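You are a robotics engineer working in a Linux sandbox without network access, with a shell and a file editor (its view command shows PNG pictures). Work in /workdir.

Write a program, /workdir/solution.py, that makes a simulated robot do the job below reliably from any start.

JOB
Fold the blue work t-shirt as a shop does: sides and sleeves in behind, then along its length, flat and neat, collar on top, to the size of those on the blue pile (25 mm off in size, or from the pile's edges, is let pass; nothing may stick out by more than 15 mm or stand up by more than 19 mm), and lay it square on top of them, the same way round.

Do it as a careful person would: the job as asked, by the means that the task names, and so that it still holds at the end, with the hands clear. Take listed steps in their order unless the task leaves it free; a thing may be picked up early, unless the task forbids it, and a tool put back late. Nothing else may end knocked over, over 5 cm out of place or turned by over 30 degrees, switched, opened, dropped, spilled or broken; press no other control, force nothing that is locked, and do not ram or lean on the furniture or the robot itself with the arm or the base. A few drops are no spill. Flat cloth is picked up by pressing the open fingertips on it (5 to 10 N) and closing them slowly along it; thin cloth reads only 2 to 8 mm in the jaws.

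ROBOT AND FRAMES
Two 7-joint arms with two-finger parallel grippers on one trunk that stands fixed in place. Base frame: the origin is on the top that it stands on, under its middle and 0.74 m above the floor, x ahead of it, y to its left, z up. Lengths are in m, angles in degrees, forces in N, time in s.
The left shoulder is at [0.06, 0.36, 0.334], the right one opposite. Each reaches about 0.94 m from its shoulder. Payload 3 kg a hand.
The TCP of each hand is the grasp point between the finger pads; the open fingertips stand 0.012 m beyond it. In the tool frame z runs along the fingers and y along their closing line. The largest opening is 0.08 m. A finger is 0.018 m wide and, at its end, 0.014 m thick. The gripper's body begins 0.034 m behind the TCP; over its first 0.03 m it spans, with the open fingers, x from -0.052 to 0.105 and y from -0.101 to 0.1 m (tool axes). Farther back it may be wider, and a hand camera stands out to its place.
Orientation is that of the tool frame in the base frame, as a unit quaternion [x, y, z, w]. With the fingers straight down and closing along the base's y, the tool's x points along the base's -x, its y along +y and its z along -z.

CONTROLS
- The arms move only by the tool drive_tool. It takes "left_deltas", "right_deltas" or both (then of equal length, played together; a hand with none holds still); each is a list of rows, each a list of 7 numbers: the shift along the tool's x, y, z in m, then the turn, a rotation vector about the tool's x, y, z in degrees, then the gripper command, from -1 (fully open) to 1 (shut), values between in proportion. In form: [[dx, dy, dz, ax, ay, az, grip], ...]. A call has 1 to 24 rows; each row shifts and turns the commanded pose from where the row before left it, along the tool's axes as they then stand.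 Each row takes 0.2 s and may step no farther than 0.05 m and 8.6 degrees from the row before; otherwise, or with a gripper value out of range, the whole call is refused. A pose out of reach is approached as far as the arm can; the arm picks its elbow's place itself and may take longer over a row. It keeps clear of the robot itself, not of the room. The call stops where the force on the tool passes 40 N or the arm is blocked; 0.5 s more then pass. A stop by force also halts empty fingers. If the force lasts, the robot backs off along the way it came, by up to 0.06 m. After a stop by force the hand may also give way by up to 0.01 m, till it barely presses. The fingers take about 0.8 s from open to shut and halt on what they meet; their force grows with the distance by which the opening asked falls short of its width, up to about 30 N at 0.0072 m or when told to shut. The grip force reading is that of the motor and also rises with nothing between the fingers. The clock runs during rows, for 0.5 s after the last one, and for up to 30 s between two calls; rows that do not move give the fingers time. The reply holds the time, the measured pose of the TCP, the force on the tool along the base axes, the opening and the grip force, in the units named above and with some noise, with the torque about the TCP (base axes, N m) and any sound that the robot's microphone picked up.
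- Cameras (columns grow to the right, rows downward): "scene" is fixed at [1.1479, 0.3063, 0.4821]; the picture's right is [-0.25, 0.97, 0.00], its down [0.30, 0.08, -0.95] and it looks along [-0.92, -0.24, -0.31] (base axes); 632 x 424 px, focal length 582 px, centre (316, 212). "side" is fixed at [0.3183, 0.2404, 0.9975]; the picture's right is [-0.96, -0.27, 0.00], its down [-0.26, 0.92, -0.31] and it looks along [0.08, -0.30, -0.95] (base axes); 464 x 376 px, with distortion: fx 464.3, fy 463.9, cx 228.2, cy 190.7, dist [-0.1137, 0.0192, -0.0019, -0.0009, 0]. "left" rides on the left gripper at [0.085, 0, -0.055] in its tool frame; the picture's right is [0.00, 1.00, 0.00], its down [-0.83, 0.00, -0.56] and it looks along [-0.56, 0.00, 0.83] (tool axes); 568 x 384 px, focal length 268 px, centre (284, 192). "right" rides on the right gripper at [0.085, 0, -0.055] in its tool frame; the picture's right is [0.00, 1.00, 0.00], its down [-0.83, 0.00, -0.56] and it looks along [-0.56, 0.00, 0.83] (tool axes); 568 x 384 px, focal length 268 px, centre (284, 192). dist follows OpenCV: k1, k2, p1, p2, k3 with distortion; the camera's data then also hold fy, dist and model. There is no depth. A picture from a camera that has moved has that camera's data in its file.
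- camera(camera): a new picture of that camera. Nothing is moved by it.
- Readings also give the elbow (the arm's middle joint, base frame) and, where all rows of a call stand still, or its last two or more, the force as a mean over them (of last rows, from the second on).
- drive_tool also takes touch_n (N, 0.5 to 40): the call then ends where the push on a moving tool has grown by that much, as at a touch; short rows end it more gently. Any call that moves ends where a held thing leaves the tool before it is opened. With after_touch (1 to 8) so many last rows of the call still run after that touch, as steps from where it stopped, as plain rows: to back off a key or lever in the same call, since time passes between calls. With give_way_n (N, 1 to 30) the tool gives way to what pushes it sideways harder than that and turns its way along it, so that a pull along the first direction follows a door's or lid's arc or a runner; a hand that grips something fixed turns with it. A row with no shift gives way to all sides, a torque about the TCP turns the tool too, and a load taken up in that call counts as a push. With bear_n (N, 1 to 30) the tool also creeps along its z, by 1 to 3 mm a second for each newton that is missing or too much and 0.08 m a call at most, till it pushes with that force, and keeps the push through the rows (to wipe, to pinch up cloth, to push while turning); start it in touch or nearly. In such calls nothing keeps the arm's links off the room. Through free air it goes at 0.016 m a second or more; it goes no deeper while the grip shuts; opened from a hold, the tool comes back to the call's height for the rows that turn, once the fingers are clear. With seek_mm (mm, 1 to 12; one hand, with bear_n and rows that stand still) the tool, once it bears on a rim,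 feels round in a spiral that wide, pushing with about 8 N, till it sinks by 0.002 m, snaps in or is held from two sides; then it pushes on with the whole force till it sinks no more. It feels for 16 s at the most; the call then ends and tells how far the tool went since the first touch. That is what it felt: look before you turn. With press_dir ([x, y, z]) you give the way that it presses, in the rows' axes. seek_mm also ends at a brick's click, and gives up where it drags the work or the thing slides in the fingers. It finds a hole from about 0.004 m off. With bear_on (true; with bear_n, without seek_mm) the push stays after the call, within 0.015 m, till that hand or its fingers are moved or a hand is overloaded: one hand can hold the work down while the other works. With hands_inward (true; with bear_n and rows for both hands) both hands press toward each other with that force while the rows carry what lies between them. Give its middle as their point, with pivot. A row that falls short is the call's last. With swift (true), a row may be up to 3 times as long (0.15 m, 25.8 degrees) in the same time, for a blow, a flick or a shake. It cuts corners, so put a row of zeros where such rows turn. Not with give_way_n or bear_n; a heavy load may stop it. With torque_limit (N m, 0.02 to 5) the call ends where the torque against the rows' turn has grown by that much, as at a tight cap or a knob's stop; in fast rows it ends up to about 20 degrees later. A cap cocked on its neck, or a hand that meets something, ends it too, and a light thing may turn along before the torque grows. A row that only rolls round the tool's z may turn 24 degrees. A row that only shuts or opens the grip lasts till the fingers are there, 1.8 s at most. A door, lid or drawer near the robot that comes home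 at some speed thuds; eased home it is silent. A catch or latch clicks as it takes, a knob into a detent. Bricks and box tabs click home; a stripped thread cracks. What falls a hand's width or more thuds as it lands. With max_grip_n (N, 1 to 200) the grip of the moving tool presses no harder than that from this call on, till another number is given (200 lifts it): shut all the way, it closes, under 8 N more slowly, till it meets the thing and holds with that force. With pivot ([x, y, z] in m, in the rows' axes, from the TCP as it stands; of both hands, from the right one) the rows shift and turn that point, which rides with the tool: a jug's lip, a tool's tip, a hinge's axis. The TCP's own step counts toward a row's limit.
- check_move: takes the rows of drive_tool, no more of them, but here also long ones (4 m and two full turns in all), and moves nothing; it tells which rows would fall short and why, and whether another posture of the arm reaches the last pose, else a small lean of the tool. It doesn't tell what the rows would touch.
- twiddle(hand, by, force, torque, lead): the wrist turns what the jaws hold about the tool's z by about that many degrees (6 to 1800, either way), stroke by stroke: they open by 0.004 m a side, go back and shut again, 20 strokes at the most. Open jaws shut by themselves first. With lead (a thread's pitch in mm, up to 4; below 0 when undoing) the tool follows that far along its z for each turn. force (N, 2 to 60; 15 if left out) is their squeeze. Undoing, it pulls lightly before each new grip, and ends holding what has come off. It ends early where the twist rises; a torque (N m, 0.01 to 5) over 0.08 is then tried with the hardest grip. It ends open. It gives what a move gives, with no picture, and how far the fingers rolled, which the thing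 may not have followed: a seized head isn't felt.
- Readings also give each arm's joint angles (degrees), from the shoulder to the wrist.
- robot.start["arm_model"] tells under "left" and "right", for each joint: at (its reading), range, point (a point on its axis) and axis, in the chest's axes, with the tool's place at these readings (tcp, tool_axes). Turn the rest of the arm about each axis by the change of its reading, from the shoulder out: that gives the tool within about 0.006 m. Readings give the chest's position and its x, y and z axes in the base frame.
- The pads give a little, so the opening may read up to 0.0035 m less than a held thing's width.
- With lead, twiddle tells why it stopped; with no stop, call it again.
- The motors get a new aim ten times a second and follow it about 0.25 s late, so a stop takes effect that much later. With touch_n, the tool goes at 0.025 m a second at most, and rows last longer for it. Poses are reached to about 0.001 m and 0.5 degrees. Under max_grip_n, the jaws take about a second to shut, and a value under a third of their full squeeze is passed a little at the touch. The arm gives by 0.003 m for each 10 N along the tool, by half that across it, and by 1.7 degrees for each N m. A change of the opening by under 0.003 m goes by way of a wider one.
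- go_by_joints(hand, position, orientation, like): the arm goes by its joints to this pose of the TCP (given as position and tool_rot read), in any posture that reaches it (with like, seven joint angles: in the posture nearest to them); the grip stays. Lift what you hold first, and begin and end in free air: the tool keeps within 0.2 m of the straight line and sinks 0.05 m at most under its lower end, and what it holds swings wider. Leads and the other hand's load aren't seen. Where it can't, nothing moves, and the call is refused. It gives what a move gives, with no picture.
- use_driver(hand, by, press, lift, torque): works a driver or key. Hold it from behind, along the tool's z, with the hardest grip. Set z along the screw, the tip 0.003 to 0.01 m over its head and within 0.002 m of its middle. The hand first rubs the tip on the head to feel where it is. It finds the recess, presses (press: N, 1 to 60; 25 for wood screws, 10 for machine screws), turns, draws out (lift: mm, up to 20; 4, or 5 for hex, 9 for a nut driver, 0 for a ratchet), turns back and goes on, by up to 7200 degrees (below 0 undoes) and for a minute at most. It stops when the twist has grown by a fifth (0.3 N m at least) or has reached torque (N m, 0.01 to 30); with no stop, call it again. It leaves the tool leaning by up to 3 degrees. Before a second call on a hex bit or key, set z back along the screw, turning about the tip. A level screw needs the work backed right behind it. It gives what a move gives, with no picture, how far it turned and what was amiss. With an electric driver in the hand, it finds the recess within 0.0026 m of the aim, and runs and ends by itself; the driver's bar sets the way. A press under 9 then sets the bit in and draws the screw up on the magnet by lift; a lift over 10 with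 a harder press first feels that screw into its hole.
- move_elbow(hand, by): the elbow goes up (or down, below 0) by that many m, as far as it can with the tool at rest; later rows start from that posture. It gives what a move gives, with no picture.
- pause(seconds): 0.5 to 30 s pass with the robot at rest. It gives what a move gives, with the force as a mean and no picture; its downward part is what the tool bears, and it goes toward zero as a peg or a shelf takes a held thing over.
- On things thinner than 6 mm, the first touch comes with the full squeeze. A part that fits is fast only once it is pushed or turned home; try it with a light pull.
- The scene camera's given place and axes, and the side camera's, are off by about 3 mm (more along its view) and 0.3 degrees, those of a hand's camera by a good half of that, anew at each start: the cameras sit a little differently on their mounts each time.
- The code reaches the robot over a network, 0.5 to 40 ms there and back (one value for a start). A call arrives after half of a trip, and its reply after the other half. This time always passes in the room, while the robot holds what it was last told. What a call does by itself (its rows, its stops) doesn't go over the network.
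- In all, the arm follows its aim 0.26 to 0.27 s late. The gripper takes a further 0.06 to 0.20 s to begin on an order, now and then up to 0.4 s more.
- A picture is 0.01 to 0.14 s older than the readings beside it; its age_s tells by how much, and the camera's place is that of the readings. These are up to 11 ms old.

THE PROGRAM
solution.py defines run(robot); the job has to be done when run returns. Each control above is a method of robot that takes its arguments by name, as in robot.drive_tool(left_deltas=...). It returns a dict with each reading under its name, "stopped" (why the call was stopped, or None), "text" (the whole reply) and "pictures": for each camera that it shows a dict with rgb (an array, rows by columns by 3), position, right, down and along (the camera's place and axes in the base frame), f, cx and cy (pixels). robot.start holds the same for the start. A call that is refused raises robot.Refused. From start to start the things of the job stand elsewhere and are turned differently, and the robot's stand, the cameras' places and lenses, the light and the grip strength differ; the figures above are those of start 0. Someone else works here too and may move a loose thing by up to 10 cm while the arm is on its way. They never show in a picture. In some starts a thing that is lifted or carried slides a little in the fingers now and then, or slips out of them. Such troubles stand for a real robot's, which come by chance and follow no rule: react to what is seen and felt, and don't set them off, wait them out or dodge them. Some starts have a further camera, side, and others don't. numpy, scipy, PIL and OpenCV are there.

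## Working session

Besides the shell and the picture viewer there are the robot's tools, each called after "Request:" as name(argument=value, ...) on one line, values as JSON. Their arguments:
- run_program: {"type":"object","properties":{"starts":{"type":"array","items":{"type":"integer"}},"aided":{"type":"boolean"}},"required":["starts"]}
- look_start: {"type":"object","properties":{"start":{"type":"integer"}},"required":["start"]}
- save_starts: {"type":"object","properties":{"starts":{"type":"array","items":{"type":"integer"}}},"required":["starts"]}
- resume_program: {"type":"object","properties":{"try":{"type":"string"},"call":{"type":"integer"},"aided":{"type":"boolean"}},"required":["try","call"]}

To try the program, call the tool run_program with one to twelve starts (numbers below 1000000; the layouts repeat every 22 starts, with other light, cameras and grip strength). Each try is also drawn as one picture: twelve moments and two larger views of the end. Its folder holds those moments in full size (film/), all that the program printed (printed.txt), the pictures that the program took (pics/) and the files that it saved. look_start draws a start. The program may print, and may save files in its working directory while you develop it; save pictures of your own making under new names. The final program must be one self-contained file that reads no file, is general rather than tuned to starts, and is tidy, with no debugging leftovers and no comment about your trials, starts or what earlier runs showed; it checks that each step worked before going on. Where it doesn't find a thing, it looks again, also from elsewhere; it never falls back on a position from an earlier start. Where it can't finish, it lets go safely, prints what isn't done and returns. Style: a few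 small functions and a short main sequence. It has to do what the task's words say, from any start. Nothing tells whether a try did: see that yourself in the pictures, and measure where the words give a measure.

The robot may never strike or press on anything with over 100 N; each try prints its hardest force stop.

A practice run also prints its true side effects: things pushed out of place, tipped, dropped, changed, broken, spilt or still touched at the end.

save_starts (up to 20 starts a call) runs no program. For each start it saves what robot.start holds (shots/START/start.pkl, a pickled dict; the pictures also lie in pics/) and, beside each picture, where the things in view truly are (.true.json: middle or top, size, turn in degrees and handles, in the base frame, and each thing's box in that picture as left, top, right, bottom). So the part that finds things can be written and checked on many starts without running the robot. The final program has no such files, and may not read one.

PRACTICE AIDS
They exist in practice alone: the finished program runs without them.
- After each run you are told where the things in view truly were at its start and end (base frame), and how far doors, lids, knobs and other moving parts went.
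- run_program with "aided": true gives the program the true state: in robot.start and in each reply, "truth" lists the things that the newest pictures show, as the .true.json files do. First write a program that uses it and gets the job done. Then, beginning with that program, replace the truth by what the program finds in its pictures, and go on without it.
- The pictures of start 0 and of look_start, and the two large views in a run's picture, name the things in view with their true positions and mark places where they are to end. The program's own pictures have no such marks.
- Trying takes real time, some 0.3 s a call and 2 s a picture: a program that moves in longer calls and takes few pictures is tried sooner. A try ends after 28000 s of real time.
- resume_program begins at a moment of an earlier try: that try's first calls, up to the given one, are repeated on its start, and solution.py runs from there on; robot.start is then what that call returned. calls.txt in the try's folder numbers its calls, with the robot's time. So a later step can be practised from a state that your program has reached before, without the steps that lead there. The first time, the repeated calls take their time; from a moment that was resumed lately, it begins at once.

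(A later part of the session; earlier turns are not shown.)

```bash
cd /workdir && ls && cat fold.py
```

```text
__pycache__
an32.py
cal.py
cal2.py
conf.py
crop.py
exp10.py
exp12.py
exp13.py
exp14.py
exp15.py
exp16.py
exp17.py
exp18.py
exp19.py
exp20.py
exp21.py
exp22.py
exp23.py
exp24.py
exp25.py
exp26.py
fin.py
fin_029.txt
fin_030.txt
fin_031.txt
fitk.py
fold.py
fold_026.py
fold_028.py
fold_029.py
fold_030.py
fold_031.py
fold_032.py
fold_033.py
hemstat.py
hm.py
home.py
ids.txt
idx.py
judge.py
kin.py
kmock.py
legs.py
lg.sh
lib.py
mock.py
ms.py
opt1.py
pick.py
pics
runs
see.py
sheet.py
sheet0.py
shots
solution.py
stages.py
stages2.py
stages3.py
start0
t.py
tv.py
vis.py
wrap.py
"""Folds the blue t-shirt as a shop does and lays it on the blue pile.

The shirt is hung from its shoulders, then from the line between one shoulder and the hem, and laid down with both
sides underneath. The strip is lifted where the cross fold belongs and laid back over its own hem end. The pile
stands beyond the right arm's reach, so it is slid up to the shirt, and back to its place with the shirt on top.
"""
import re
from collections import namedtuple
from contextlib import suppress

import cv2
import numpy as np
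from scipy import ndimage as ndi
from scipy.spatial.transform import Rotation as Rot

HANDS = ('left', 'right')
SIDE = {'left': 1, 'right': -1}
BASE = {'left': np.array([0.06, 0.36]), 'right': np.array([0.06, -0.36])}
DOWN = Rot.from_quat([0, 1, 0, 0])
OPEN, SHUT = 0.08, 0.0
CELL, CORNER, GRID = 0.002, np.array([-0.25, -0.7]), (500, 950)  # the map of the bench
PILE_TOP = 0.039
PUSH_HEIGHT = 0.0176  # the fingertips clear the bench and meet the lowest shirt of the pile
PILE_SKEW = 3  # the top shirt of the pile lies turned against the lowest, which the fingers square up
WORK = np.array([0.36, -0.16])  # where both hands reach the whole strip
TOLERANCE = 0.025

Box = namedtuple('Box', 'centre heading length width mask')


class Trouble(Exception):
    """A step did not work."""


def require(condition, otherwise):
    if not condition:
        raise Trouble(otherwise)


# ---------------------------------------------------------------- poses and motion

def unit(heading):
    return np.array([np.cos(np.radians(heading)), np.sin(np.radians(heading))])


def axes(heading):
    """Rows: along the heading, and to its left."""
    return np.array([unit(heading), unit(heading + 90)])


def bearing(v):
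    return np.degrees(np.arctan2(v[1], v[0]))


def pose(xy, z, yaw, swing=(0, 0), gap=SHUT):
    """Place, yaw (the camera is on the side opposite to it), swing of the fingertips toward x and y, jaw gap."""
    return np.array([xy[0], xy[1], z, yaw, swing[0], swing[1], gap], float)


def shifted(p, dx=0.0, dy=0.0, dz=0.0, gap=None):
    return np.r_[p[:3] + [dx, dy, dz], p[3:6], p[6] if gap is None else gap]


def looking(xy, z, yaw=0, gap=OPEN):
    """The pose in which the hand's camera looks straight down."""
    return pose(xy, z, yaw, -34 * unit(yaw), gap)


def rotation(p):
    swing = np.stack([p[..., 5], -p[..., 4], 0 * p[..., 3]], -1)
    yaw = p[..., 3:4] * [0, 0, 1]
    return Rot.from_rotvec(swing, degrees=True) * Rot.from_rotvec(yaw, degrees=True) * DOWN


def grip(gap):
    return float(np.clip(1 - 2 * gap / OPEN, -1, 1))


def sample(ways, step):
    """Cuts the hands' ways (equally many poses each) into rows that start and end gently."""
    count = len(next(iter(ways.values())))

    def at(way, t):
        poses = np.stack([np.interp(t, range(count), column) for column in way.T], 1)
        poses[:, 6] = way[np.ceil(t - 1e-9).astype(int), 6]
        return poses

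    fine = np.linspace(0, count - 1, 12 * count)
    cost = np.full(len(fine) - 1, 1e-5)
    for way in ways.values():
        poses = at(way, fine)
        turns = rotation(poses)
        cost = np.maximum(cost, np.linalg.norm(np.diff(poses[:, :3], axis=0), axis=1) / step)
        cost = np.maximum(cost, np.degrees((turns[:-1].inv() * turns[1:]).magnitude()) / 8.2)
    total = np.r_[0, np.cumsum(cost)]
    shares = np.cumsum([0.6] + [1] * int(np.ceil(total[-1] - 1.45)) + [0.6, 0.25])
    t = np.interp(shares / shares[-1] * total[-1], total, fine)
    return {hand: at(way, t) for hand, way in ways.items()}


def posture(model, chest, hand, p, shoulder=None):
    """Joint angles for a pose, with the upper arm untwisted or else with this angle of the first joint."""
    azimuth = bearing(p[:2] - BASE[hand])
    first = -SIDE[hand] * azimuth if shoulder is None else shoulder
    angles = np.array([first, 0, -SIDE[hand] * azimuth - first, 130, 0, 50, SIDE[hand] * (p[3] - azimuth)])
    free = np.arange(7) != (2 if shoulder is None else 0)
    for _ in range(30):
        turn, shift, joints = Rot.identity(), chest, []
        for point, axis, angle in zip(model['point'], model['axis'], np.radians(angles - model['at'])):
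            joints.append((turn.apply(point) + shift, turn.apply(axis)))
            turn = turn * Rot.from_rotvec(angle * np.array(axis))
            shift = joints[-1][0] - turn.apply(point)
        tcp, tool = turn.apply(model['tcp']) + shift, turn * Rot.from_matrix(np.transpose(model['tool_axes']))
        jacobian = np.array([np.r_[np.cross(axis, tcp - point), axis] for point, axis in joints]).T * free
        error = np.r_[p[:3] - tcp, (rotation(p) * tool.inv()).as_rotvec()]
        change = np.degrees(jacobian.T @ np.linalg.solve(jacobian @ jacobian.T + 1e-4 * np.eye(6), error))
        angles += change * 15 / max(15, abs(change).max())
        if abs(change).max() < 0.2:
            break
    return np.clip(angles, *np.transpose(model['range']))


class Arms:
    """Moves the hands through poses given in the base frame."""

    def __init__(self, robot):
        self.robot, self.state = robot, robot.start
        self.aim = {h: pose(self.place(h), self.place(h)[2], 0, gap=OPEN) for h in HANDS}

    def place(self, hand):
        return np.array(self.state[hand + '_position'])

    def now(self, hand):
        return np.r_[self.place(hand), self.aim[hand][3:]]

    def by(self, hands, dx=0.0, dy=0.0, dz=0.0, gap=None):
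        return {h: shifted(self.now(h), dx, dy, dz, gap) for h in hands}

    def rows(self, hand, poses):
        """Rows start from the commanded pose, which is the last aim unless the hand was held off it."""
        place, turn, aim = self.place(hand), Rot.from_quat(self.state[hand + '_tool_rot']), self.aim[hand]
        if np.linalg.norm(place - aim[:3]) < 0.003 and (turn.inv() * rotation(aim)).magnitude() < 0.02:
            place, turn = aim[:3], rotation(aim)
        turns = Rot.from_quat(np.vstack([turn.as_quat(), rotation(poses).as_quat()]))
        shifts = turns[:-1].inv().apply(np.diff(np.vstack([place, poses[:, :3]]), axis=0))
        angles = (turns[:-1].inv() * turns[1:]).as_rotvec(degrees=True)
        for part, most in ((shifts, 0.0499), (angles, 8.59)):
            part *= most / np.maximum(most, np.linalg.norm(part, axis=1, keepdims=True))
        return np.c_[shifts, angles, [grip(g) for g in poses[:, 6]]].tolist()

    def follow(self, paths, **options):
        """Drives up to the end or to the first row that is stopped or falls short; gives the poses left over."""
        count = len(next(iter(paths.values())))
        for part in np.array_split(np.arange(count), -(-count // 24)):
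            rows = {h + '_deltas': self.rows(h, path[part]) for h, path in paths.items()}
            self.state = self.robot.drive_tool(**rows, **options)
            early = re.search(r'(?:stopped in|out of reach[^\n]*?) row (\d+)', self.state['text'])
            last = part[int(early.group(1)) - 1 if early else -1]
            self.aim.update({h: path[last] for h, path in paths.items()})
            if early or self.state['stopped']:
                break
        return {h: path[last + 1:] for h, path in paths.items() if last + 1 < count}

    def go(self, *stages, step=0.047, snags=0, **options):
        """Each stage gives a pose for every hand that moves; it goes on after so many stops by force."""
        ways = {h: np.array([stage[h] for stage in stages]) for h in stages[0]}
        for _ in range(10):
            paths = sample({h: np.vstack([self.now(h), way]) for h, way in ways.items()}, step)
            ways = self.follow(paths, **options)
            stopped = self.state['stopped'] or ''
            if 'as much as was asked' in stopped:
                return
            snags -= bool(stopped)
            require(not stopped or ('force' in stopped and snags >= 0), stopped)
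            if not ways:
                return
        raise Trouble('a pose is out of reach')

    def one(self, hand, *poses, **options):
        self.go(*({hand: p} for p in poses), **options)

    def swing_to(self, hand, p, shoulder=None):
        """Goes by the joints into a posture in which the elbow stays clear of the wall, or else straight."""
        like = posture(self.robot.start['arm_model'][hand], np.array(self.state['chest position']), hand, p, shoulder)
        try:
            self.state = self.robot.go_by_joints(hand=hand, position=p[:3].tolist(),
                                                 orientation=rotation(p).as_quat().tolist(), like=like.tolist())
            self.aim[hand] = shifted(p, gap=self.aim[hand][6])
        except self.robot.Refused:
            self.one(hand, p)

    def jaws(self, hands, gaps, **options):
        rows = [[0, 0, 0, 0, 0, 0, grip(g)] for g in gaps]
        self.state = self.robot.drive_tool(**{h + '_deltas': rows for h in hands}, **options)
        self.aim.update({h: shifted(self.aim[h], gap=gaps[-1]) for h in hands})

    def pinch(self, hands, z):
        """Presses the open fingertips on the cloth and closes them along it; gives the thinnest reading."""
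        self.go({h: shifted(self.now(h), dz=z - self.place(h)[2]) for h in hands}, step=0.015)
        self.jaws(hands, [self.aim[hands[0]][6]] * 3 + [SHUT], bear_n=6)
        return min(self.state[h + '_width'] for h in hands)

    def look(self, hand):
        return self.robot.camera(camera=hand)['pictures'][hand]

    def park(self, hand):
        self.swing_to(hand, pose([0.52, 0.44 * SIDE[hand]], 0.25, -30 * SIDE[hand], gap=OPEN))

    def withdraw(self):
        """Sets down whatever is held, opens the hands and takes them aside."""
        shut = [h for h in HANDS if self.aim[h][6] == SHUT]
        if shut:
            self.go({h: shifted(self.now(h), dz=min(0, 0.08 - self.place(h)[2])) for h in shut})
            self.jaws(shut, [0.05])
        self.go({h: shifted(self.now(h), dz=max(0, 0.16 - self.place(h)[2])) for h in HANDS})
        for hand in sorted(HANDS, key=lambda h: -self.place(h)[0]):
            self.park(hand)


# ---------------------------------------------------------------- seeing

def cells(points):
    return np.moveaxis((np.asarray(points) - CORNER) / CELL, -1, 0)


def onto_bench(picture, image, z):
    """Map of the bench from an image of the picture's size, taken to lie in the plane at height z."""
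    frame = np.array([picture[k] for k in ('right', 'down', 'along')])
    to_camera = np.c_[CELL * frame[:, 1], CELL * frame[:, 0], frame @ (np.r_[CORNER, z] - picture['position'])]
    lens = np.array([[picture['f'], 0, picture['cx'] - 0.5], [0, picture['f'], picture['cy'] - 0.5], [0, 0, 1]])
    return cv2.warpPerspective(image, lens @ to_camera, GRID[::-1], flags=cv2.INTER_LINEAR | cv2.WARP_INVERSE_MAP)


def blue_at(picture, z):
    rgb = cv2.GaussianBlur(picture['rgb'].astype('f4'), (0, 0), 0.7)
    return onto_bench(picture, (rgb[..., 2] - rgb[..., 0]) / (rgb[..., 2] + rgb[..., 0] + 12), z) > 0.13


def middle(mask):
    return np.argwhere(mask).mean(0) * CELL + CORNER


def patches(picture, around, *heights):
    """Shirt-sized blue patches, the nearest first; they fill all these heights, which cuts off side faces."""
    masks = [ndi.binary_fill_holes(ndi.binary_closing(blue_at(picture, z))) for z in heights]
    labels, _ = ndi.label(ndi.binary_opening(np.all(masks, axis=0), iterations=2))
    found = [labels == k for k, size in enumerate(np.bincount(labels.ravel())) if k and size * CELL ** 2 > 0.03]
    return sorted(found, key=lambda mask: np.linalg.norm(middle(mask) - around))


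def search(arms, hand, views, around, heights, accept, otherwise):
    """Looks from one view after the other for a patch that accept makes something of."""
    for view in views:
        if np.abs(arms.now(hand) - view)[:6].max() > 0.01:
            arms.swing_to(hand, view)
        for mask in patches(arms.look(hand), around, *heights):
            found = accept(mask)
            if found is not None:
                return found
    raise Trouble(otherwise)


def confirm(arms, hand, mask, z, radius):
    """Looks once more just before a touch, since a thing may be moved while the arm is on its way."""
    picture = arms.look(hand)
    clear = np.zeros(picture['rgb'].shape[:2], 'f4')
    clear[:int(0.62 * len(clear))] = 1
    near = np.linalg.norm(np.indices(GRID).T - cells(arms.place(hand)[:2]), axis=-1).T * CELL < radius
    watched = near & (onto_bench(picture, clear, z) > 0.9) & ~ndi.binary_erosion(mask, iterations=14)
    changed = watched & (blue_at(picture, z) != mask)
    require(not ndi.binary_erosion(changed, iterations=5).any(), 'things do not lie where they were seen')


def outline(mask):
    points = max(cv2.findContours(mask.astype('u1'), cv2.RETR_EXTERNAL, cv2.CHAIN_APPROX_NONE)[0], key=len)
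    return ndi.gaussian_filter1d(points[:, 0, ::-1] * CELL + CORNER, 1, axis=0, mode='wrap')


def edge(mask, point, direction, reach=0.06):
    """The first cloth point on a line through the point, coming along the direction."""
    line = point + np.arange(-reach, reach, 0.0005)[:, None] * direction
    inside = ndi.map_coordinates(mask.astype('f4'), cells(line), order=1) > 0.5
    require(inside.any(), 'the cloth has no edge where it should')
    return line[inside.argmax()]


def box(mask, heading=None):
    """Rectangle from the collar tips to the far end; without a heading to go by, the emptier end is the collar."""
    points = outline(mask)
    chords = (np.roll(points, 12, axis=0) - points) @ [1, 1j]
    options = np.angle((chords ** 4).sum(), deg=True) / 4 + np.array([-90, 0, 90, 180])
    if heading is None:
        heading = max(options, key=lambda a: middle(mask) @ unit(a) - (points @ unit(a)).min())
    heading += min((options - heading + 180) % 360 - 180, key=abs)
    along, across = (points @ axes(heading).T).T
    ends = np.array([np.percentile(along, [0.3, 98]), np.percentile(across, [5, 95])])
    return Box(ends.mean(1) @ axes(heading), heading, *np.diff(ends).ravel(), mask)


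def sides(shirt, down):
    """The shirt's left and right edge, this far down from its collar tips."""
    along, across = axes(shirt.heading)
    return [edge(shirt.mask, shirt.centre + (down - shirt.length / 2) * along, -s * across, 0.22) for s in (1, -1)]


def find_collar(mask):
    """Fits the line of collar and shoulders: the point between the collar tips and the heading to the hem."""
    distance = (ndi.distance_transform_edt(~mask) - ndi.distance_transform_edt(mask)) * CELL
< truncated lines 375-445 >
...ing) or 1e-6
        chord = (centre - pile.centre) @ [1, 1j]
        skew = np.angle(chord / np.exp(1j * (np.radians(pile.heading + side) + turn / 2)))
        excess = skew - np.clip(skew, -0.45, 0.45)
        chord, skew = chord * np.exp(-1j * excess) * max(np.cos(excess), 0.05), skew - excess
        depth, breadth = np.array([self.length, self.width])[::-1 if side % 180 else 1] / 2
        bend = 2 * np.sin(turn / 2) / abs(chord)
        offset = np.clip(-0.024 * bend / np.cos(skew) - depth * np.tan(skew), 0.06 - breadth, breadth - 0.06)
        way = []
        for t, back in [(0, 0.05)] + [(t, 0.013 - 0.008 * t) for t in np.linspace(0, 1, 13)] + [(1, 0.045)]:
            moved = chord * np.expm1(1j * turn * t) / np.expm1(1j * turn)
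            ahead = pile.heading + side + np.degrees(turn) * t
            tips = pile.centre + [moved.real, moved.imag] + np.array([-depth - back, offset]) @ axes(ahead)
            lean = 0 if abs(side) == 180 else np.interp(np.linalg.norm(tips - BASE['left']), [0.67, 0.77], [14, 4])
            way.append(pose(tips, PUSH_HEIGHT, ahead - 180, lean * unit(ahead), OPEN))
        way = np.array(way)
        way[:, 3] -= 360 * np.round((way[7, 3] - bearing(way[7, :2] - BASE['left']) + 45) / 360)
        require(np.linalg.norm(way[:, :2] - BASE['left'], axis=1).min() > 0.23, 'the pile is too near the arm')
        return way

    def push(self, side, centre, heading):
        """Pushes the lowest shirt, with the hand leaning back so that it clears what lies on top."""
        arms, way = self.arms, self.way(side, centre, heading)
        arms.swing_to('left', hover(way[0]))
        if self.home is None:
            confirm(arms, 'left', self.box.mask, 0.03, 0.3)
        arms.one('left', shifted(way[0], dz=0.035), way[0], step=0.03)
        self.home, self.expected = self.home or self.box, (centre, (heading + self.box.heading) / 2)
        arms.one('left', *way[1:], step=0.008, snags=6)
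        arms.one('left', shifted(arms.now('left'), dz=0.05), hover(arms.now('left')))
        self.see()
        require(np.linalg.norm(self.box.centre - centre) < 0.1 and abs(self.box.heading - heading) < 16,
                'the pile does not follow the push')

    def fetch(self, centre):
        """Turns the pile so that its collar points to the right, and brings it to this place."""
        self.see()
        if self.box.heading < 40:
            self.push(90, *halfway(self.home or self.box))
        if self.box.heading < 75:
            (x, y), ahead = self.box.centre, max(0.375 - self.box.centre[0], 0.1)
            self.push(-90, np.array([x + ahead, y - ahead * (0.6 if y > 0.83 else 0.3)]), 90)
        self.push(180, centre, 90 - PILE_SKEW)
        require(np.linalg.norm(self.box.centre - centre) < 0.035, 'the pile does not come up to the shirt')

    def put_back(self):
        """Pushes the pile past the arm's foot and turns it back to where it stood."""
        home = self.home
        centre, heading = halfway(home)
        ahead = max(0.39 - centre[0], 0.14)
        self.see()
        if self.box.heading > 72 and self.box.centre[1] < 0.62:
            self.push(0, centre + [ahead, -0.315 * ahead], 90)
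        if self.box.heading > 72:
            self.push(90, centre, heading)
        if self.box.heading > home.heading + 16:
            # On this arc the pile drifts toward its collar end, and the longer the turn, the more it overturns.
            self.push(-90, home.centre + 0.013 * unit(home.heading), home.heading + 0.2 * (7 - home.heading))
        for _ in range(2):
            miss = home.centre - self.box.centre
            if np.linalg.norm(miss) > TOLERANCE:
                self.push(90 * round((bearing(miss) - self.box.heading) / 90), home.centre, self.box.heading)
        require(np.linalg.norm(home.centre - self.box.centre) < 0.04, 'the pile is not back in its place')


# ---------------------------------------------------------------- folding

def slide_out(arms):
    """Finds the collar, and slides the heap away from the left arm's foot till both shoulders can be reached."""
    views = [looking([0.40, 0.05], 0.42), looking([0.46, 0.14], 0.46), looking([0.44, -0.15], 0.48)]
    arms.park('left')
    for _ in range(3):
        mask, origin, heading = search(arms, 'right', views, [0.33, 0.05], [0.004], find_collar, 'no collar is found')
        slides = np.arange(0, 0.6, 0.005)
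        shoulder = origin + np.array([0.045, 0.135]) @ axes(heading) + slides[:, None] * unit(heading)
        room = np.linalg.norm(shoulder - BASE['left'], axis=1)
        if room[0] > 0.30:
            return mask, origin, heading

        def over(z):
            return {'left': pose(origin + [0.215, 0.11] @ axes(heading), z, heading + 45),
                    'right': pose(origin + [0.16, -0.19] @ axes(heading), z, heading + 70)}

        arms.go(over(0.14), over(0.032))
        for hand in HANDS:
            arms.go(arms.by([hand], dz=-0.022), step=0.005, touch_n=2)
        arms.go(arms.by(HANDS, *slides[np.argmax(room > 0.325)] * unit(heading)), step=0.018, bear_n=3)
        arms.go(arms.by(HANDS, dz=0.08), {'left': pose([0.55, 0.34], 0.16, heading + 45, gap=0.05), 'right': views[0]})
    raise Trouble('the shoulders stay out of reach')


def spread(arms):
    """Hangs the shirt from its shoulders and lays its lower half out; the right hand keeps its shoulder."""
    mask, origin, heading = slide_out(arms)
    spots = {h: edge(mask, origin + [0.033, s] @ axes(heading), unit(heading)) + 0.012 * unit(heading)
             for h, s in (('left', 0.15), ('right', -0.125))}
    half = np.linalg.norm(spots['left'] - spots['right']) / 2

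    def over(dx, z):
        return {h: pose(spots[h] + [dx, 0], z, heading - 90 * SIDE[h], gap=0.05) for h in HANDS}

    def both(centre, z, a, left=0, right=0):
        return {h: pose(centre + SIDE[h] * half * unit(a + 90), z, a - 90 * SIDE[h], lean * unit(a))
                for h, lean in (('left', left), ('right', right))}

    arms.swing_to('left', over(0.04, 0.13)['left'], shoulder=55)
    arms.go(over(0.03, 0.1), over(0.01, 0.06))
    for hand in HANDS:
        confirm(arms, hand, mask, 0.004, 0.06)
    arms.go(over(0, 0.035))
    require(arms.pinch(HANDS, 0.0165) > 0.0015, 'the shoulders are not in the fingers')
    top = np.array([0.32, 0.05])
    arms.go(both((spots['left'] + spots['right']) / 2 + [0.05, -0.03], 0.1, heading),
            both([0.42, 0.04], 0.4, 20, 0, 10), both(top, 0.69, 100, 0, 40))
    arms.jaws(HANDS, [SHUT] * 2)
    arms.go(both(top - 0.07 * unit(100), 0.6, 100, -10, 35), both(top - 0.31 * unit(100), 0.34, 100, -25, 5))
    arms.jaws(['left'], [0.05])
    arms.go({**arms.by(['left'], -0.01, 0.04, 0.09), **arms.by(['right'], 0.02, -0.03, -0.02)},
            {'left': looking([0.47, 0.12], 0.40), 'right': pose([0.53, -0.36], 0.22, 180)})


def find_hem(mask):
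    """The place on the hem straight below the held shoulder, if the hem lies spread."""
    rim = outline(mask)
    near, far = (rim[np.argmax(rim @ unit(a))] for a in (140, 55))
    span = np.linalg.norm(far - near)
    if 0.28 < span < 0.52 and near[1] < 0.25:
        return edge(mask, far + (near - far) / span * max(span / 2 - 0.11, 0.078), -unit(100), 0.1)


def take_hem(arms):
    """The left hand pinches both layers of the hem into a ridge that runs toward the held shoulder."""
    views = [looking([0.47, 0.12], 0.40), looking([0.45, 0.2], 0.46)]
    hem = search(arms, 'left', views, WORK, [0.004], find_hem, 'the hem does not lie spread')
    for inset, gap in ((0.028, 0.06), (0.04, OPEN), (0.052, OPEN)):
        arms.one('left', *(pose(hem - inset * unit(100), z, -80, gap=gap) for z in (0.09, 0.035)))
        if arms.pinch(['left'], 0.0165) > 0.0037:
            return
        arms.jaws(['left'], [OPEN])
    raise Trouble('the hem is not in the fingers')


def fold_sides(arms, width):
    """Lifts the shirt by the line from shoulder to hem and lays it down with both sides underneath."""
    reach = {'left': width - 0.025, 'right': width - 0.008}  # the cloth spreads again once it is let go
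    near, yaw = {'left': 0.22, 'right': 0.2}, {'left': -90, 'right': 180}

    def line(half, x, z, lean, ahead=0.0, up=0.0, y=WORK[1]):
        return {h: pose([near[h] + x + ahead * reach[h], y + SIDE[h] * half], z + up * reach[h], yaw[h], (-lean, 0))
                for h in HANDS}

    left, right = arms.place('left'), arms.place('right')
    half = min(0.28, np.linalg.norm(left - right) / 2)
    arms.go(line(half, 0.29, 0.22, 0, y=(left[1] + right[1]) / 2), line(0.28, 0.28, 0.54, 5))
    arms.go(line(0.35, 0.28, 0.54, 5), step=0.005, touch_n=2.2)
    half = (arms.place('left')[1] - arms.place('right')[1]) / 2
    arms.go(line(half, 0.15, 0.15, 25, up=1), line(half, 0, 0, 46, up=1), step=0.04)
    arms.go(line(half, 0, 0, 22, 0.46, 0.58), line(half, -0.005, 0.022, 0, 1), step=0.035)

    def off(dz, gap):
        return {**arms.by(['left'], 0.02, 0, dz, gap), **arms.by(['right'], 0, -0.02, dz, gap)}

    arms.go(off(0, 0.04), step=0.008)
    arms.go(off(0.05, 0.06), {'left': looking([0.45, -0.09], 0.42), 'right': pose([0.55, -0.48], 0.2, 180, gap=0.06)})


def pair(spots, z, shift=(0, 0), gap=SHUT):
    """Both hands across the shirt; they lean where the inner one reaches past the other arm."""
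    inner, outer = sorted(HANDS, key=lambda h: spots[h][0])
    past = np.clip((SIDE[outer] * (spots[inner][1] + shift[1]) - 0.08) / 0.22, 0, 1)
    swing = {inner: (-8 * past, SIDE[outer] * past * max(8, 100 * z)), outer: (-10 - 10 * past, 0)}
    return {h: pose(spots[h] + shift, z, -180 * SIDE[h], swing[h], gap) for h in HANDS}


def let_go(arms):
    """Opens both hands away from the cross fold, so that the pinched cloth falls flat."""
    arms.go(arms.by(HANDS, dy=0.018, gap=0.036), step=0.008)
    arms.go(arms.by(HANDS, dy=0.012, dz=0.02), arms.by(HANDS, dy=0.012, dz=0.06), step=0.025)


def fold_length(arms, length, width):
    """Lifts the strip where the fold belongs and lays it back with the hem end underneath."""
    strip = see_folded(arms, (1.5 * length, 1.94 * length), width, 'the sides are not folded in')
    along, across = axes(strip.heading)
    spots = {h: side - SIDE[h] * 0.025 * across for h, side in zip(HANDS, sides(strip, length))}
    arms.swing_to('left', pair(spots, 0.15)['left'])
    arms.go(*(pair(spots, z, gap=0.06) for z in (0.15, 0.09, 0.04)))
    require(arms.pinch(HANDS, 0.02) > 0.003, 'the strip is not in the fingers')
    y = (spots['left'][1] + spots['right'][1]) / 2
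    back, end = max(-0.21, -0.33 - y), -0.045 - y
    arms.go(pair(spots, 0.23, back * along), step=0.04)
    arms.go(pair(spots, 0.23, (end - 0.18) * along), pair(spots, 0.035, end * along), step=0.035)
    let_go(arms)
    arms.go({'left': pose([0.27, 0], 0.2, -180, gap=OPEN), 'right': pose([0.6, -0.22], 0.17, 180, gap=OPEN)},
            {'left': pose([0.36, 0.02], 0.25, -150, gap=OPEN), 'right': pose([0.62, -0.5], 0.18, 180, gap=OPEN)})


def see_packet(arms, pile):
    return see_folded(arms, (pile.length - 0.05, pile.length + 0.06), pile.width, 'the shirt is not folded to size')


def pat_down(arms, spots):
    """Pats the shirt on the pile flat where the fingers have gathered it."""
    for dx in (0, 0.03, -0.028):
        above, on = (pair(spots, PILE_TOP + dz, (dx, 0.015)) for dz in (0.068, 0.025))
        arms.go(above)
        arms.go(on, step=0.015)
        arms.jaws(HANDS, [SHUT] * 3, bear_n=5)
        arms.go(above, step=0.025)
    arms.go(pair(spots, 0.135, (0, 0.015)))


def lay_on_pile(arms, pile):
    """Takes the cross fold by its corners and draws the shirt onto the pile that lies ahead of it."""
    packet = see_packet(arms, pile)
    along, across = axes(packet.heading)
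    spots = {h: edge(packet.mask, side + 0.05 * along + SIDE[h] * 0.03 * across, -along) - 0.025 * along
             for h, side in zip(HANDS[::-1], sides(packet, packet.length - 0.05))}
    goals = {}
    for hand in HANDS:
        gathered = 0.02 - 0.004 * SIDE[hand] + (packet.length - pile.length) / 4
        within = axes(packet.heading) @ (spots[hand] - packet.centre) - [gathered, 0]
        goals[hand] = pile.box.centre + within @ axes(pile.box.heading)

    def at(share, z, gap=SHUT):
        return pair({h: spots[h] + share * (goals[h] - spots[h]) for h in HANDS}, z, gap=gap)

    arms.swing_to('left', shifted(at(0, 0.15)['left'], 0.1, 0.08))
    arms.swing_to('right', at(0, 0.15)['right'])
    arms.go(at(0, 0.15, OPEN), at(0, 0.05, OPEN))
    require(arms.pinch(HANDS, 0.025) > 0.004, 'the fold is not in the fingers')
    arms.go(at(0.02, 0.07), at(0.15, 0.16), at(0.78, 0.16), at(1, PILE_TOP + 0.033), step=0.03)
    let_go(arms)
    pat_down(arms, goals)
    arms.go({'left': pose([0.6, 0.45], 0.2, -180, gap=OPEN), 'right': pose([0.28, 0.2], 0.2, 180, gap=OPEN)},
            {'left': pose([0.6, 0.55], 0.25, -150, gap=OPEN), 'right': looking([0.28, 0.14], 0.4, 180)})
    arms.park('right')


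def check_stack(arms, pile):
    """All cloth that is seen from both of two places must lie within the pile's edges."""
    cloth = np.ones(GRID, bool)
    for y in (0.15, 0.25):
        arms.swing_to('left', looking([0.55, y], 0.42))
        cloth &= sum(patches(arms.look('left'), WORK, PILE_TOP + 0.013)) > 0
    require(cloth.any(), 'the shirt is not seen on the pile')
    reach = abs((np.argwhere(cloth) * CELL + CORNER - pile.box.centre) @ axes(pile.box.heading).T).max(0)
    require((reach - [pile.length / 2, pile.width / 2] < TOLERANCE).all(), 'the shirt is not square on the pile')


# ---------------------------------------------------------------- the job

def retry(arms, step, *args):
    """Runs a step that begins by looking, up to three times."""
    for tries_left in (2, 1, 0):
        try:
            return step(*args)
        except Trouble:
            if not tries_left:
                raise
            arms.withdraw()


def fold_and_stack(arms, pile):
    retry(arms, spread, arms)
    take_hem(arms)
    fold_sides(arms, pile.width)
    retry(arms, fold_length, arms, pile.length, pile.width)
    packet = see_packet(arms, pile)
    retry(arms, pile.fetch, packet.centre + [0, (packet.length + pile.length) / 2 + 0.04])
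    retry(arms, lay_on_pile, arms, pile)
    check_stack(arms, pile)


def attempt(arms, otherwise, step, *args):
    """Gives what the step gives; where it fails, lets go and says what is not done."""
    try:
        return step(*args)
    except (Trouble, arms.robot.Refused) as why:
        print(f'{otherwise}: {why}')
        with suppress(Trouble, arms.robot.Refused):
            arms.withdraw()


def run(robot):
    arms = Arms(robot)
    pile = attempt(arms, 'The shirt is not folded', Pile, arms)
    if pile:
        attempt(arms, 'The shirt is not neatly on the pile', fold_and_stack, arms, pile)
        if pile.home:
            attempt(arms, 'The pile is not put back', retry, arms, pile.put_back)
```

```bash
cd /workdir && cat judge.py && cat exp26.py && cat wrap.py && cat home.py
```

```text
"""judge.py RUN [starts]: stack against the top slab, from the program's own pictures -> pics/s1.png (top views), s2.png (heights), s3.png (end), s4.png (packets)"""
import sys,re,cv2,numpy as np,vis,ms,hm,fold
from scipy import ndimage as ndi
from see import blueness
run=sys.argv[1]; only=[int(a) for a in sys.argv[2].split(',')] if len(sys.argv)>2 else None
T=[];Hs=[];E=[];K=[];S=[]
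def put(im,t,y=16,c=(0,0,255)): cv2.putText(im,t,(30,y+14),0,.5,c,1)
for d in ms.tries(run,only):
    s=d.split('start')[1]; P=ms.pics(d); k=max(i for i,f in enumerate(P) if 'right' in f)
    while 'right' in P[k-1]: k-=1
    j=next(i for i in range(k,len(P)) if 'left' in P[i])
    R,Lf,pk,pl=vis.load(P[k]),vis.load(P[j]),vis.load(P[k-1]),vis.load(P[k-2])
    slab=fold.box(fold.patches(pl,[0.37,0.2],0.01,0.029)[0],90); A=fold.axes(slab.heading); c=slab.centre
    rect=c+np.array([[-.186,-.143],[.186,-.143],[.186,.143],[-.186,.143]])@A
    xr,yr,res=(c[0]-0.19,c[0]+0.19),(c[1]-0.24,c[1]+0.24),0.00105
    H,Tx=hm.height(R,vis.load(P[k+1]),xr,yr,res,np.arange(0.0,0.11,0.002))
    m=ndi.binary_fill_holes(blueness(Tx[...,::-1])>0.13); e=ndi.binary_erosion(m,iterations=10)
    def draw(im):
        cv2.polylines(im,[np.round((rect[:,::-1]-[yr[0],xr[0]])/res).astype('i4')],True,(0,255,255),1); return im
    im=vis.top(Lf,0.052,xr,yr,res); im=draw((255*(im/255.)**0.65).astype('u1'))
    masks=[fold.patches(p,c,0.052)[0] for p in (R,Lf)]; q=(fold.outline(masks[0]&masks[1])-c)@A.T
    ext=np.array([-q[:,0].min()+0.004-.186,q[:,0].max()-.186,q[:,1].max()-.143,-q[:,1].min()-.143])*1e3
    put(im,f'{s} tips {ext[0]:+.0f} fold {ext[1]:+.0f} sides {ext[2]:+.0f} {ext[3]:+.0f}'); T.append(im)
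    h=cv2.applyColorMap(np.clip((H-0.039)/0.06*255,0,255).astype('u1'),cv2.COLORMAP_TURBO); h[~m]=255
    med,top=np.median(H[e])*1e3,np.percentile(H[e],99.7)*1e3; put(h,f'{s} med {med:.0f} max {top:.0f}',0,(0,0,0)); Hs.append(draw(h))
    pm=fold.patches(pk,fold.WORK,0.012)[0]; b=fold.box(pm,90); q=(fold.outline(pm)-b.centre)@fold.axes(b.heading).T; out=max(abs(q[:,1]).max()-b.width/2,q[:,0].max()-b.length/2)
    im=vis.top(pk,0.015,(0.18,0.56),(-0.45,0.03),res); im=(255*(im/255.)**0.65).astype('u1'); put(im,f'{s} {b.length*1e3:.0f} x {b.width*1e3:.0f} out {out*1e3:.0f}'); K.append(im)
    i=[i for i,f in enumerate(P) if 'right' in f and i<k][-1]+2; im=vis.top(vis.load(P[i]),0.008,(0.12,0.6),(-0.54,0.28),0.0018); im=(255*(im/255.)**0.65).astype('u1'); put(im,s); S.append(im)
    F=vis.load(P[-1]); f=fold.box(fold.patches(F,[0.27,0.63],0.01,0.029)[0]); im=vis.top(F,0.052,(f.centre[0]-0.23,f.centre[0]+0.23),(f.centre[1]-0.23,f.centre[1]+0.23),res); im=(255*(im/255.)**0.65).astype('u1')
    g=fold.box(fold.patches(vis.load(P[0]),[0.27,0.63],0.01,0.029)[0]); put(im,f'{s} pile off {np.linalg.norm(f.centre-g.centre)*1e3:.0f} mm {f.heading-g.heading:+.1f} deg'); E.append(im)
    print(s,f'packet {b.length*1e3:.0f}x{b.width*1e3:.0f} out {out*1e3:.0f} | beyond slab tips/fold/sides',np.round(ext).astype(int),f'size {372+ext[0]+ext[1]:.0f}x{286+ext[2]+ext[3]:.0f} | top med {med:.0f} max {top:.0f} | pile off {np.linalg.norm(f.centre-g.centre)*1e3:.0f} mm {f.heading-g.heading:+.1f}')
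for n,ims in enumerate((T,Hs,E,K,S),1):
    h,w=min(i.shape[0] for i in ims),min(i.shape[1] for i in ims); ims=[i[:h,:w] for i in ims]
    while len(ims)%4: ims.append(0*ims[0])
    cv2.imwrite(f'pics/s{n}.png',np.vstack([np.hstack(ims[i:i+4]) for i in range(0,len(ims),4)]))
import sys; sys.path.insert(0,'/workdir')
from wrap import *
import fold
from fold import HANDS,pair,SHUT
orig=fold.pat_down; S=[0]
def pat_down(arms,spots):
    def note(t): log('   AFTER',t); arms.robot.camera(camera='scene')
    def P(z,dx=0,dy=0): return pair(spots,z,(dx,dy+0.015))
    def pat(dx,dy=0):
        arms.go(P(0.107,dx,dy)); arms.go(P(0.066,dx,dy),step=0.015); arms.jaws(HANDS,[SHUT]*3,bear_n=5); arms.go(P(0.107,dx,dy),step=0.025); note(f'{dx},{dy}')
    note('dropped'); orig(arms,spots); note('base')
    for dx,dy in [[],[(0,-0.08),(0,-0.14),(0,-0.19),(0,-0.24)],[(-0.025,-0.17),(0.03,-0.17),(0.03,-0.23),(-0.025,-0.23)]][S[0]]: pat(dx,dy)
    arms.go(P(0.135))
fold.pat_down=pat_down
def job(robot):
    S[0]=int(round(abs(robot.start['left_position'][2])*1e4))%3; log(startid(robot),S[0])
    fold.run(robot)
def run(robot): guarded(job,Logged(robot))
"""logging stand-in around the robot, for experiments"""
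import sys,time,traceback,inspect,numpy as np,builtins
sys.path.insert(0,'/workdir')
import fold
np.set_printoptions(precision=3,suppress=True,linewidth=200)
def log(*a):
    with open('log.txt','a') as f: builtins.print(*a,file=f)
def startid(robot):
    ids=eval(open('/workdir/ids.txt').read()); p=robot.start['left_position'][:2]
    return min(ids,key=lambda k:np.hypot(ids[k][0]-p[0],ids[k][1]-p[1]))
SKIP=('search','see_work','see_folded','see','retry','accept')
def frames():
    return [f for f in inspect.stack(0) if f.filename.endswith('fold.py') and not isinstance(f.frame.f_locals.get('self'),fold.Arms) and not f.function.startswith('<') and f.function not in SKIP]
def stage():
    S=frames(); return f'{S[0].function}:{S[0].lineno}' if S else ''
class Logged:
    def __init__(s,robot,film=()):
        s.robot=robot; s.start=robot.start; s.Refused=robot.Refused; s.n=0; s.k=0; s.t0=time.time(); s.film=film; s.hook=None
    def call(s,name,**kw):
        s.n+=1
        if s.hook: kw=s.hook(name,kw) or kw
        try: r=getattr(s.robot,name)(**kw)
        except s.Refused as e: log(f'[{s.n}] {stage()} {name} REFUSED {str(e)[:200]}'); raise
        if name=='camera':
            T=r.get('truth'); T=(T['things'] if isinstance(T,dict) else T) or []
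            log(f"  pic {s.k} {kw['camera']} {stage()}",*[('top',t['top_z']) if 'blue' in t['name'] else (t['centre'],t['yaw']) for t in T if kw['camera']!='scene' or 'blue' in t['name']]); s.k+=1; return r
        s.last=r; H=[h for h in fold.HANDS if h+'_deltas' in kw or kw.get('hand')==h]
        log(f"[{s.n} {time.time()-s.t0:.0f}s {r['time_s']:.1f}] {stage()} {'J' if name=='go_by_joints' else ''}",*[f"{h[0]}{np.round(r[h+'_position'],3).tolist()} F{np.round(r[h+'_contact_force']).astype(int).tolist() if np.linalg.norm(r[h+'_contact_force'])>2.5 else ''} w{r[h+'_width']*1e3:.1f} q{np.round(r[h+'_joint angles']).astype(int).tolist()}".replace(', ',',') for h in H])
        for l in r['text'].split('\n'):
            if l and not l.startswith(('hardest' if not r['stopped'] else 'zz','time_s','left_','right_','chest','stops so far')) and 'joints allow' not in l and 'as much as was asked' not in l: log('    !',l[:160])
        if name=='drive_tool' and stage().split(':')[0] in s.film: s.call('camera',camera='scene')
        return r
    def __getattr__(s,name): return lambda **kw:s.call(name,**kw)
def traced(name,keep):
    f=getattr(fold,name)
    def g(*a,**k):
        r=f(*a,**k); log('   ',name,*([np.round(np.array(x,float),3) for x in r[keep]] if r is not None else [None])); return r
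    setattr(fold,name,g)
traced('box',slice(0,4)); traced('find_collar',slice(1,3))
_pw=fold.Pile.way
def _way(self,s,c,h): log('    GOAL',s,np.round(c,3),round(h,1)); return _pw(self,s,c,h)
fold.Pile.way=_way
_init=fold.Trouble.__init__
def _trouble(self,*a): log('    TROUBLE',stage(),*a); _init(self,*a)
fold.Trouble.__init__=_trouble
def lenient(name):
    f=getattr(fold,name)
    def g(*a):
        try: return f(*a)
        except fold.Trouble: pass
    setattr(fold,name,g)
def stereo(where):
    look=fold.Arms.look
    def two(self,hand):
        p=look(self,hand); names=[f.function for f in frames()]
        if '/'.join(names[:2]) in where:
            self.one(hand,fold.shifted(self.now(hand),dy=0.1 if hand=='left' else -0.1)); look(self,hand)
        return p
    fold.Arms.look=two
def guarded(f,*a):
    try: return f(*a)
    except Exception as e: log('EXC',repr(e)[:200],[f'{f.name}:{f.lineno}' for f in traceback.extract_tb(e.__traceback__)])
def last_look(robot):
    arms=fold.Arms(robot); arms.state=robot.last; p=arms.place('left'); arms.aim['left']=fold.looking(p,p[2],0)
    arms.one('left',fold.looking(p[:2]+[0,0.04],0.42,0)); arms.look('left'); arms.one('left',fold.looking(p[:2]-[0,0.06],0.42,0)); arms.look('left')
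import sys,numpy as np,vis,ms,fold
R=[]
for d in ms.tries(sys.argv[1]):
    P=ms.pics(d); F=vis.load(P[-1]); g=fold.box(fold.patches(vis.load(P[0]),[0.27,0.63],0.01,0.029)[0]); A=fold.axes(g.heading)
    f=fold.box(fold.patches(F,[0.27,0.63],0.01,0.029)[0],g.heading); m=fold.patches(F,[0.27,0.63],0.052)[0]; q=(fold.outline(m)-g.centre)@A.T
    t=fold.box(m,g.heading); R.append(np.r_[A@(t.centre-g.centre)*1e3,t.heading-g.heading])
    print(d[14:],'home',g.centre.round(3),round(g.heading,1),'prog',(A@(f.centre-g.centre)*1e3).round(),'top',R[-1].round(1),'beyond',np.round(np.array([-q[:,0].min()+.004-.186,q[:,0].max()-.186,q[:,1].max()-.143,-q[:,1].min()-.143])*1e3))
print(np.mean(R,0).round(1),np.std(R,0).round(1))
```

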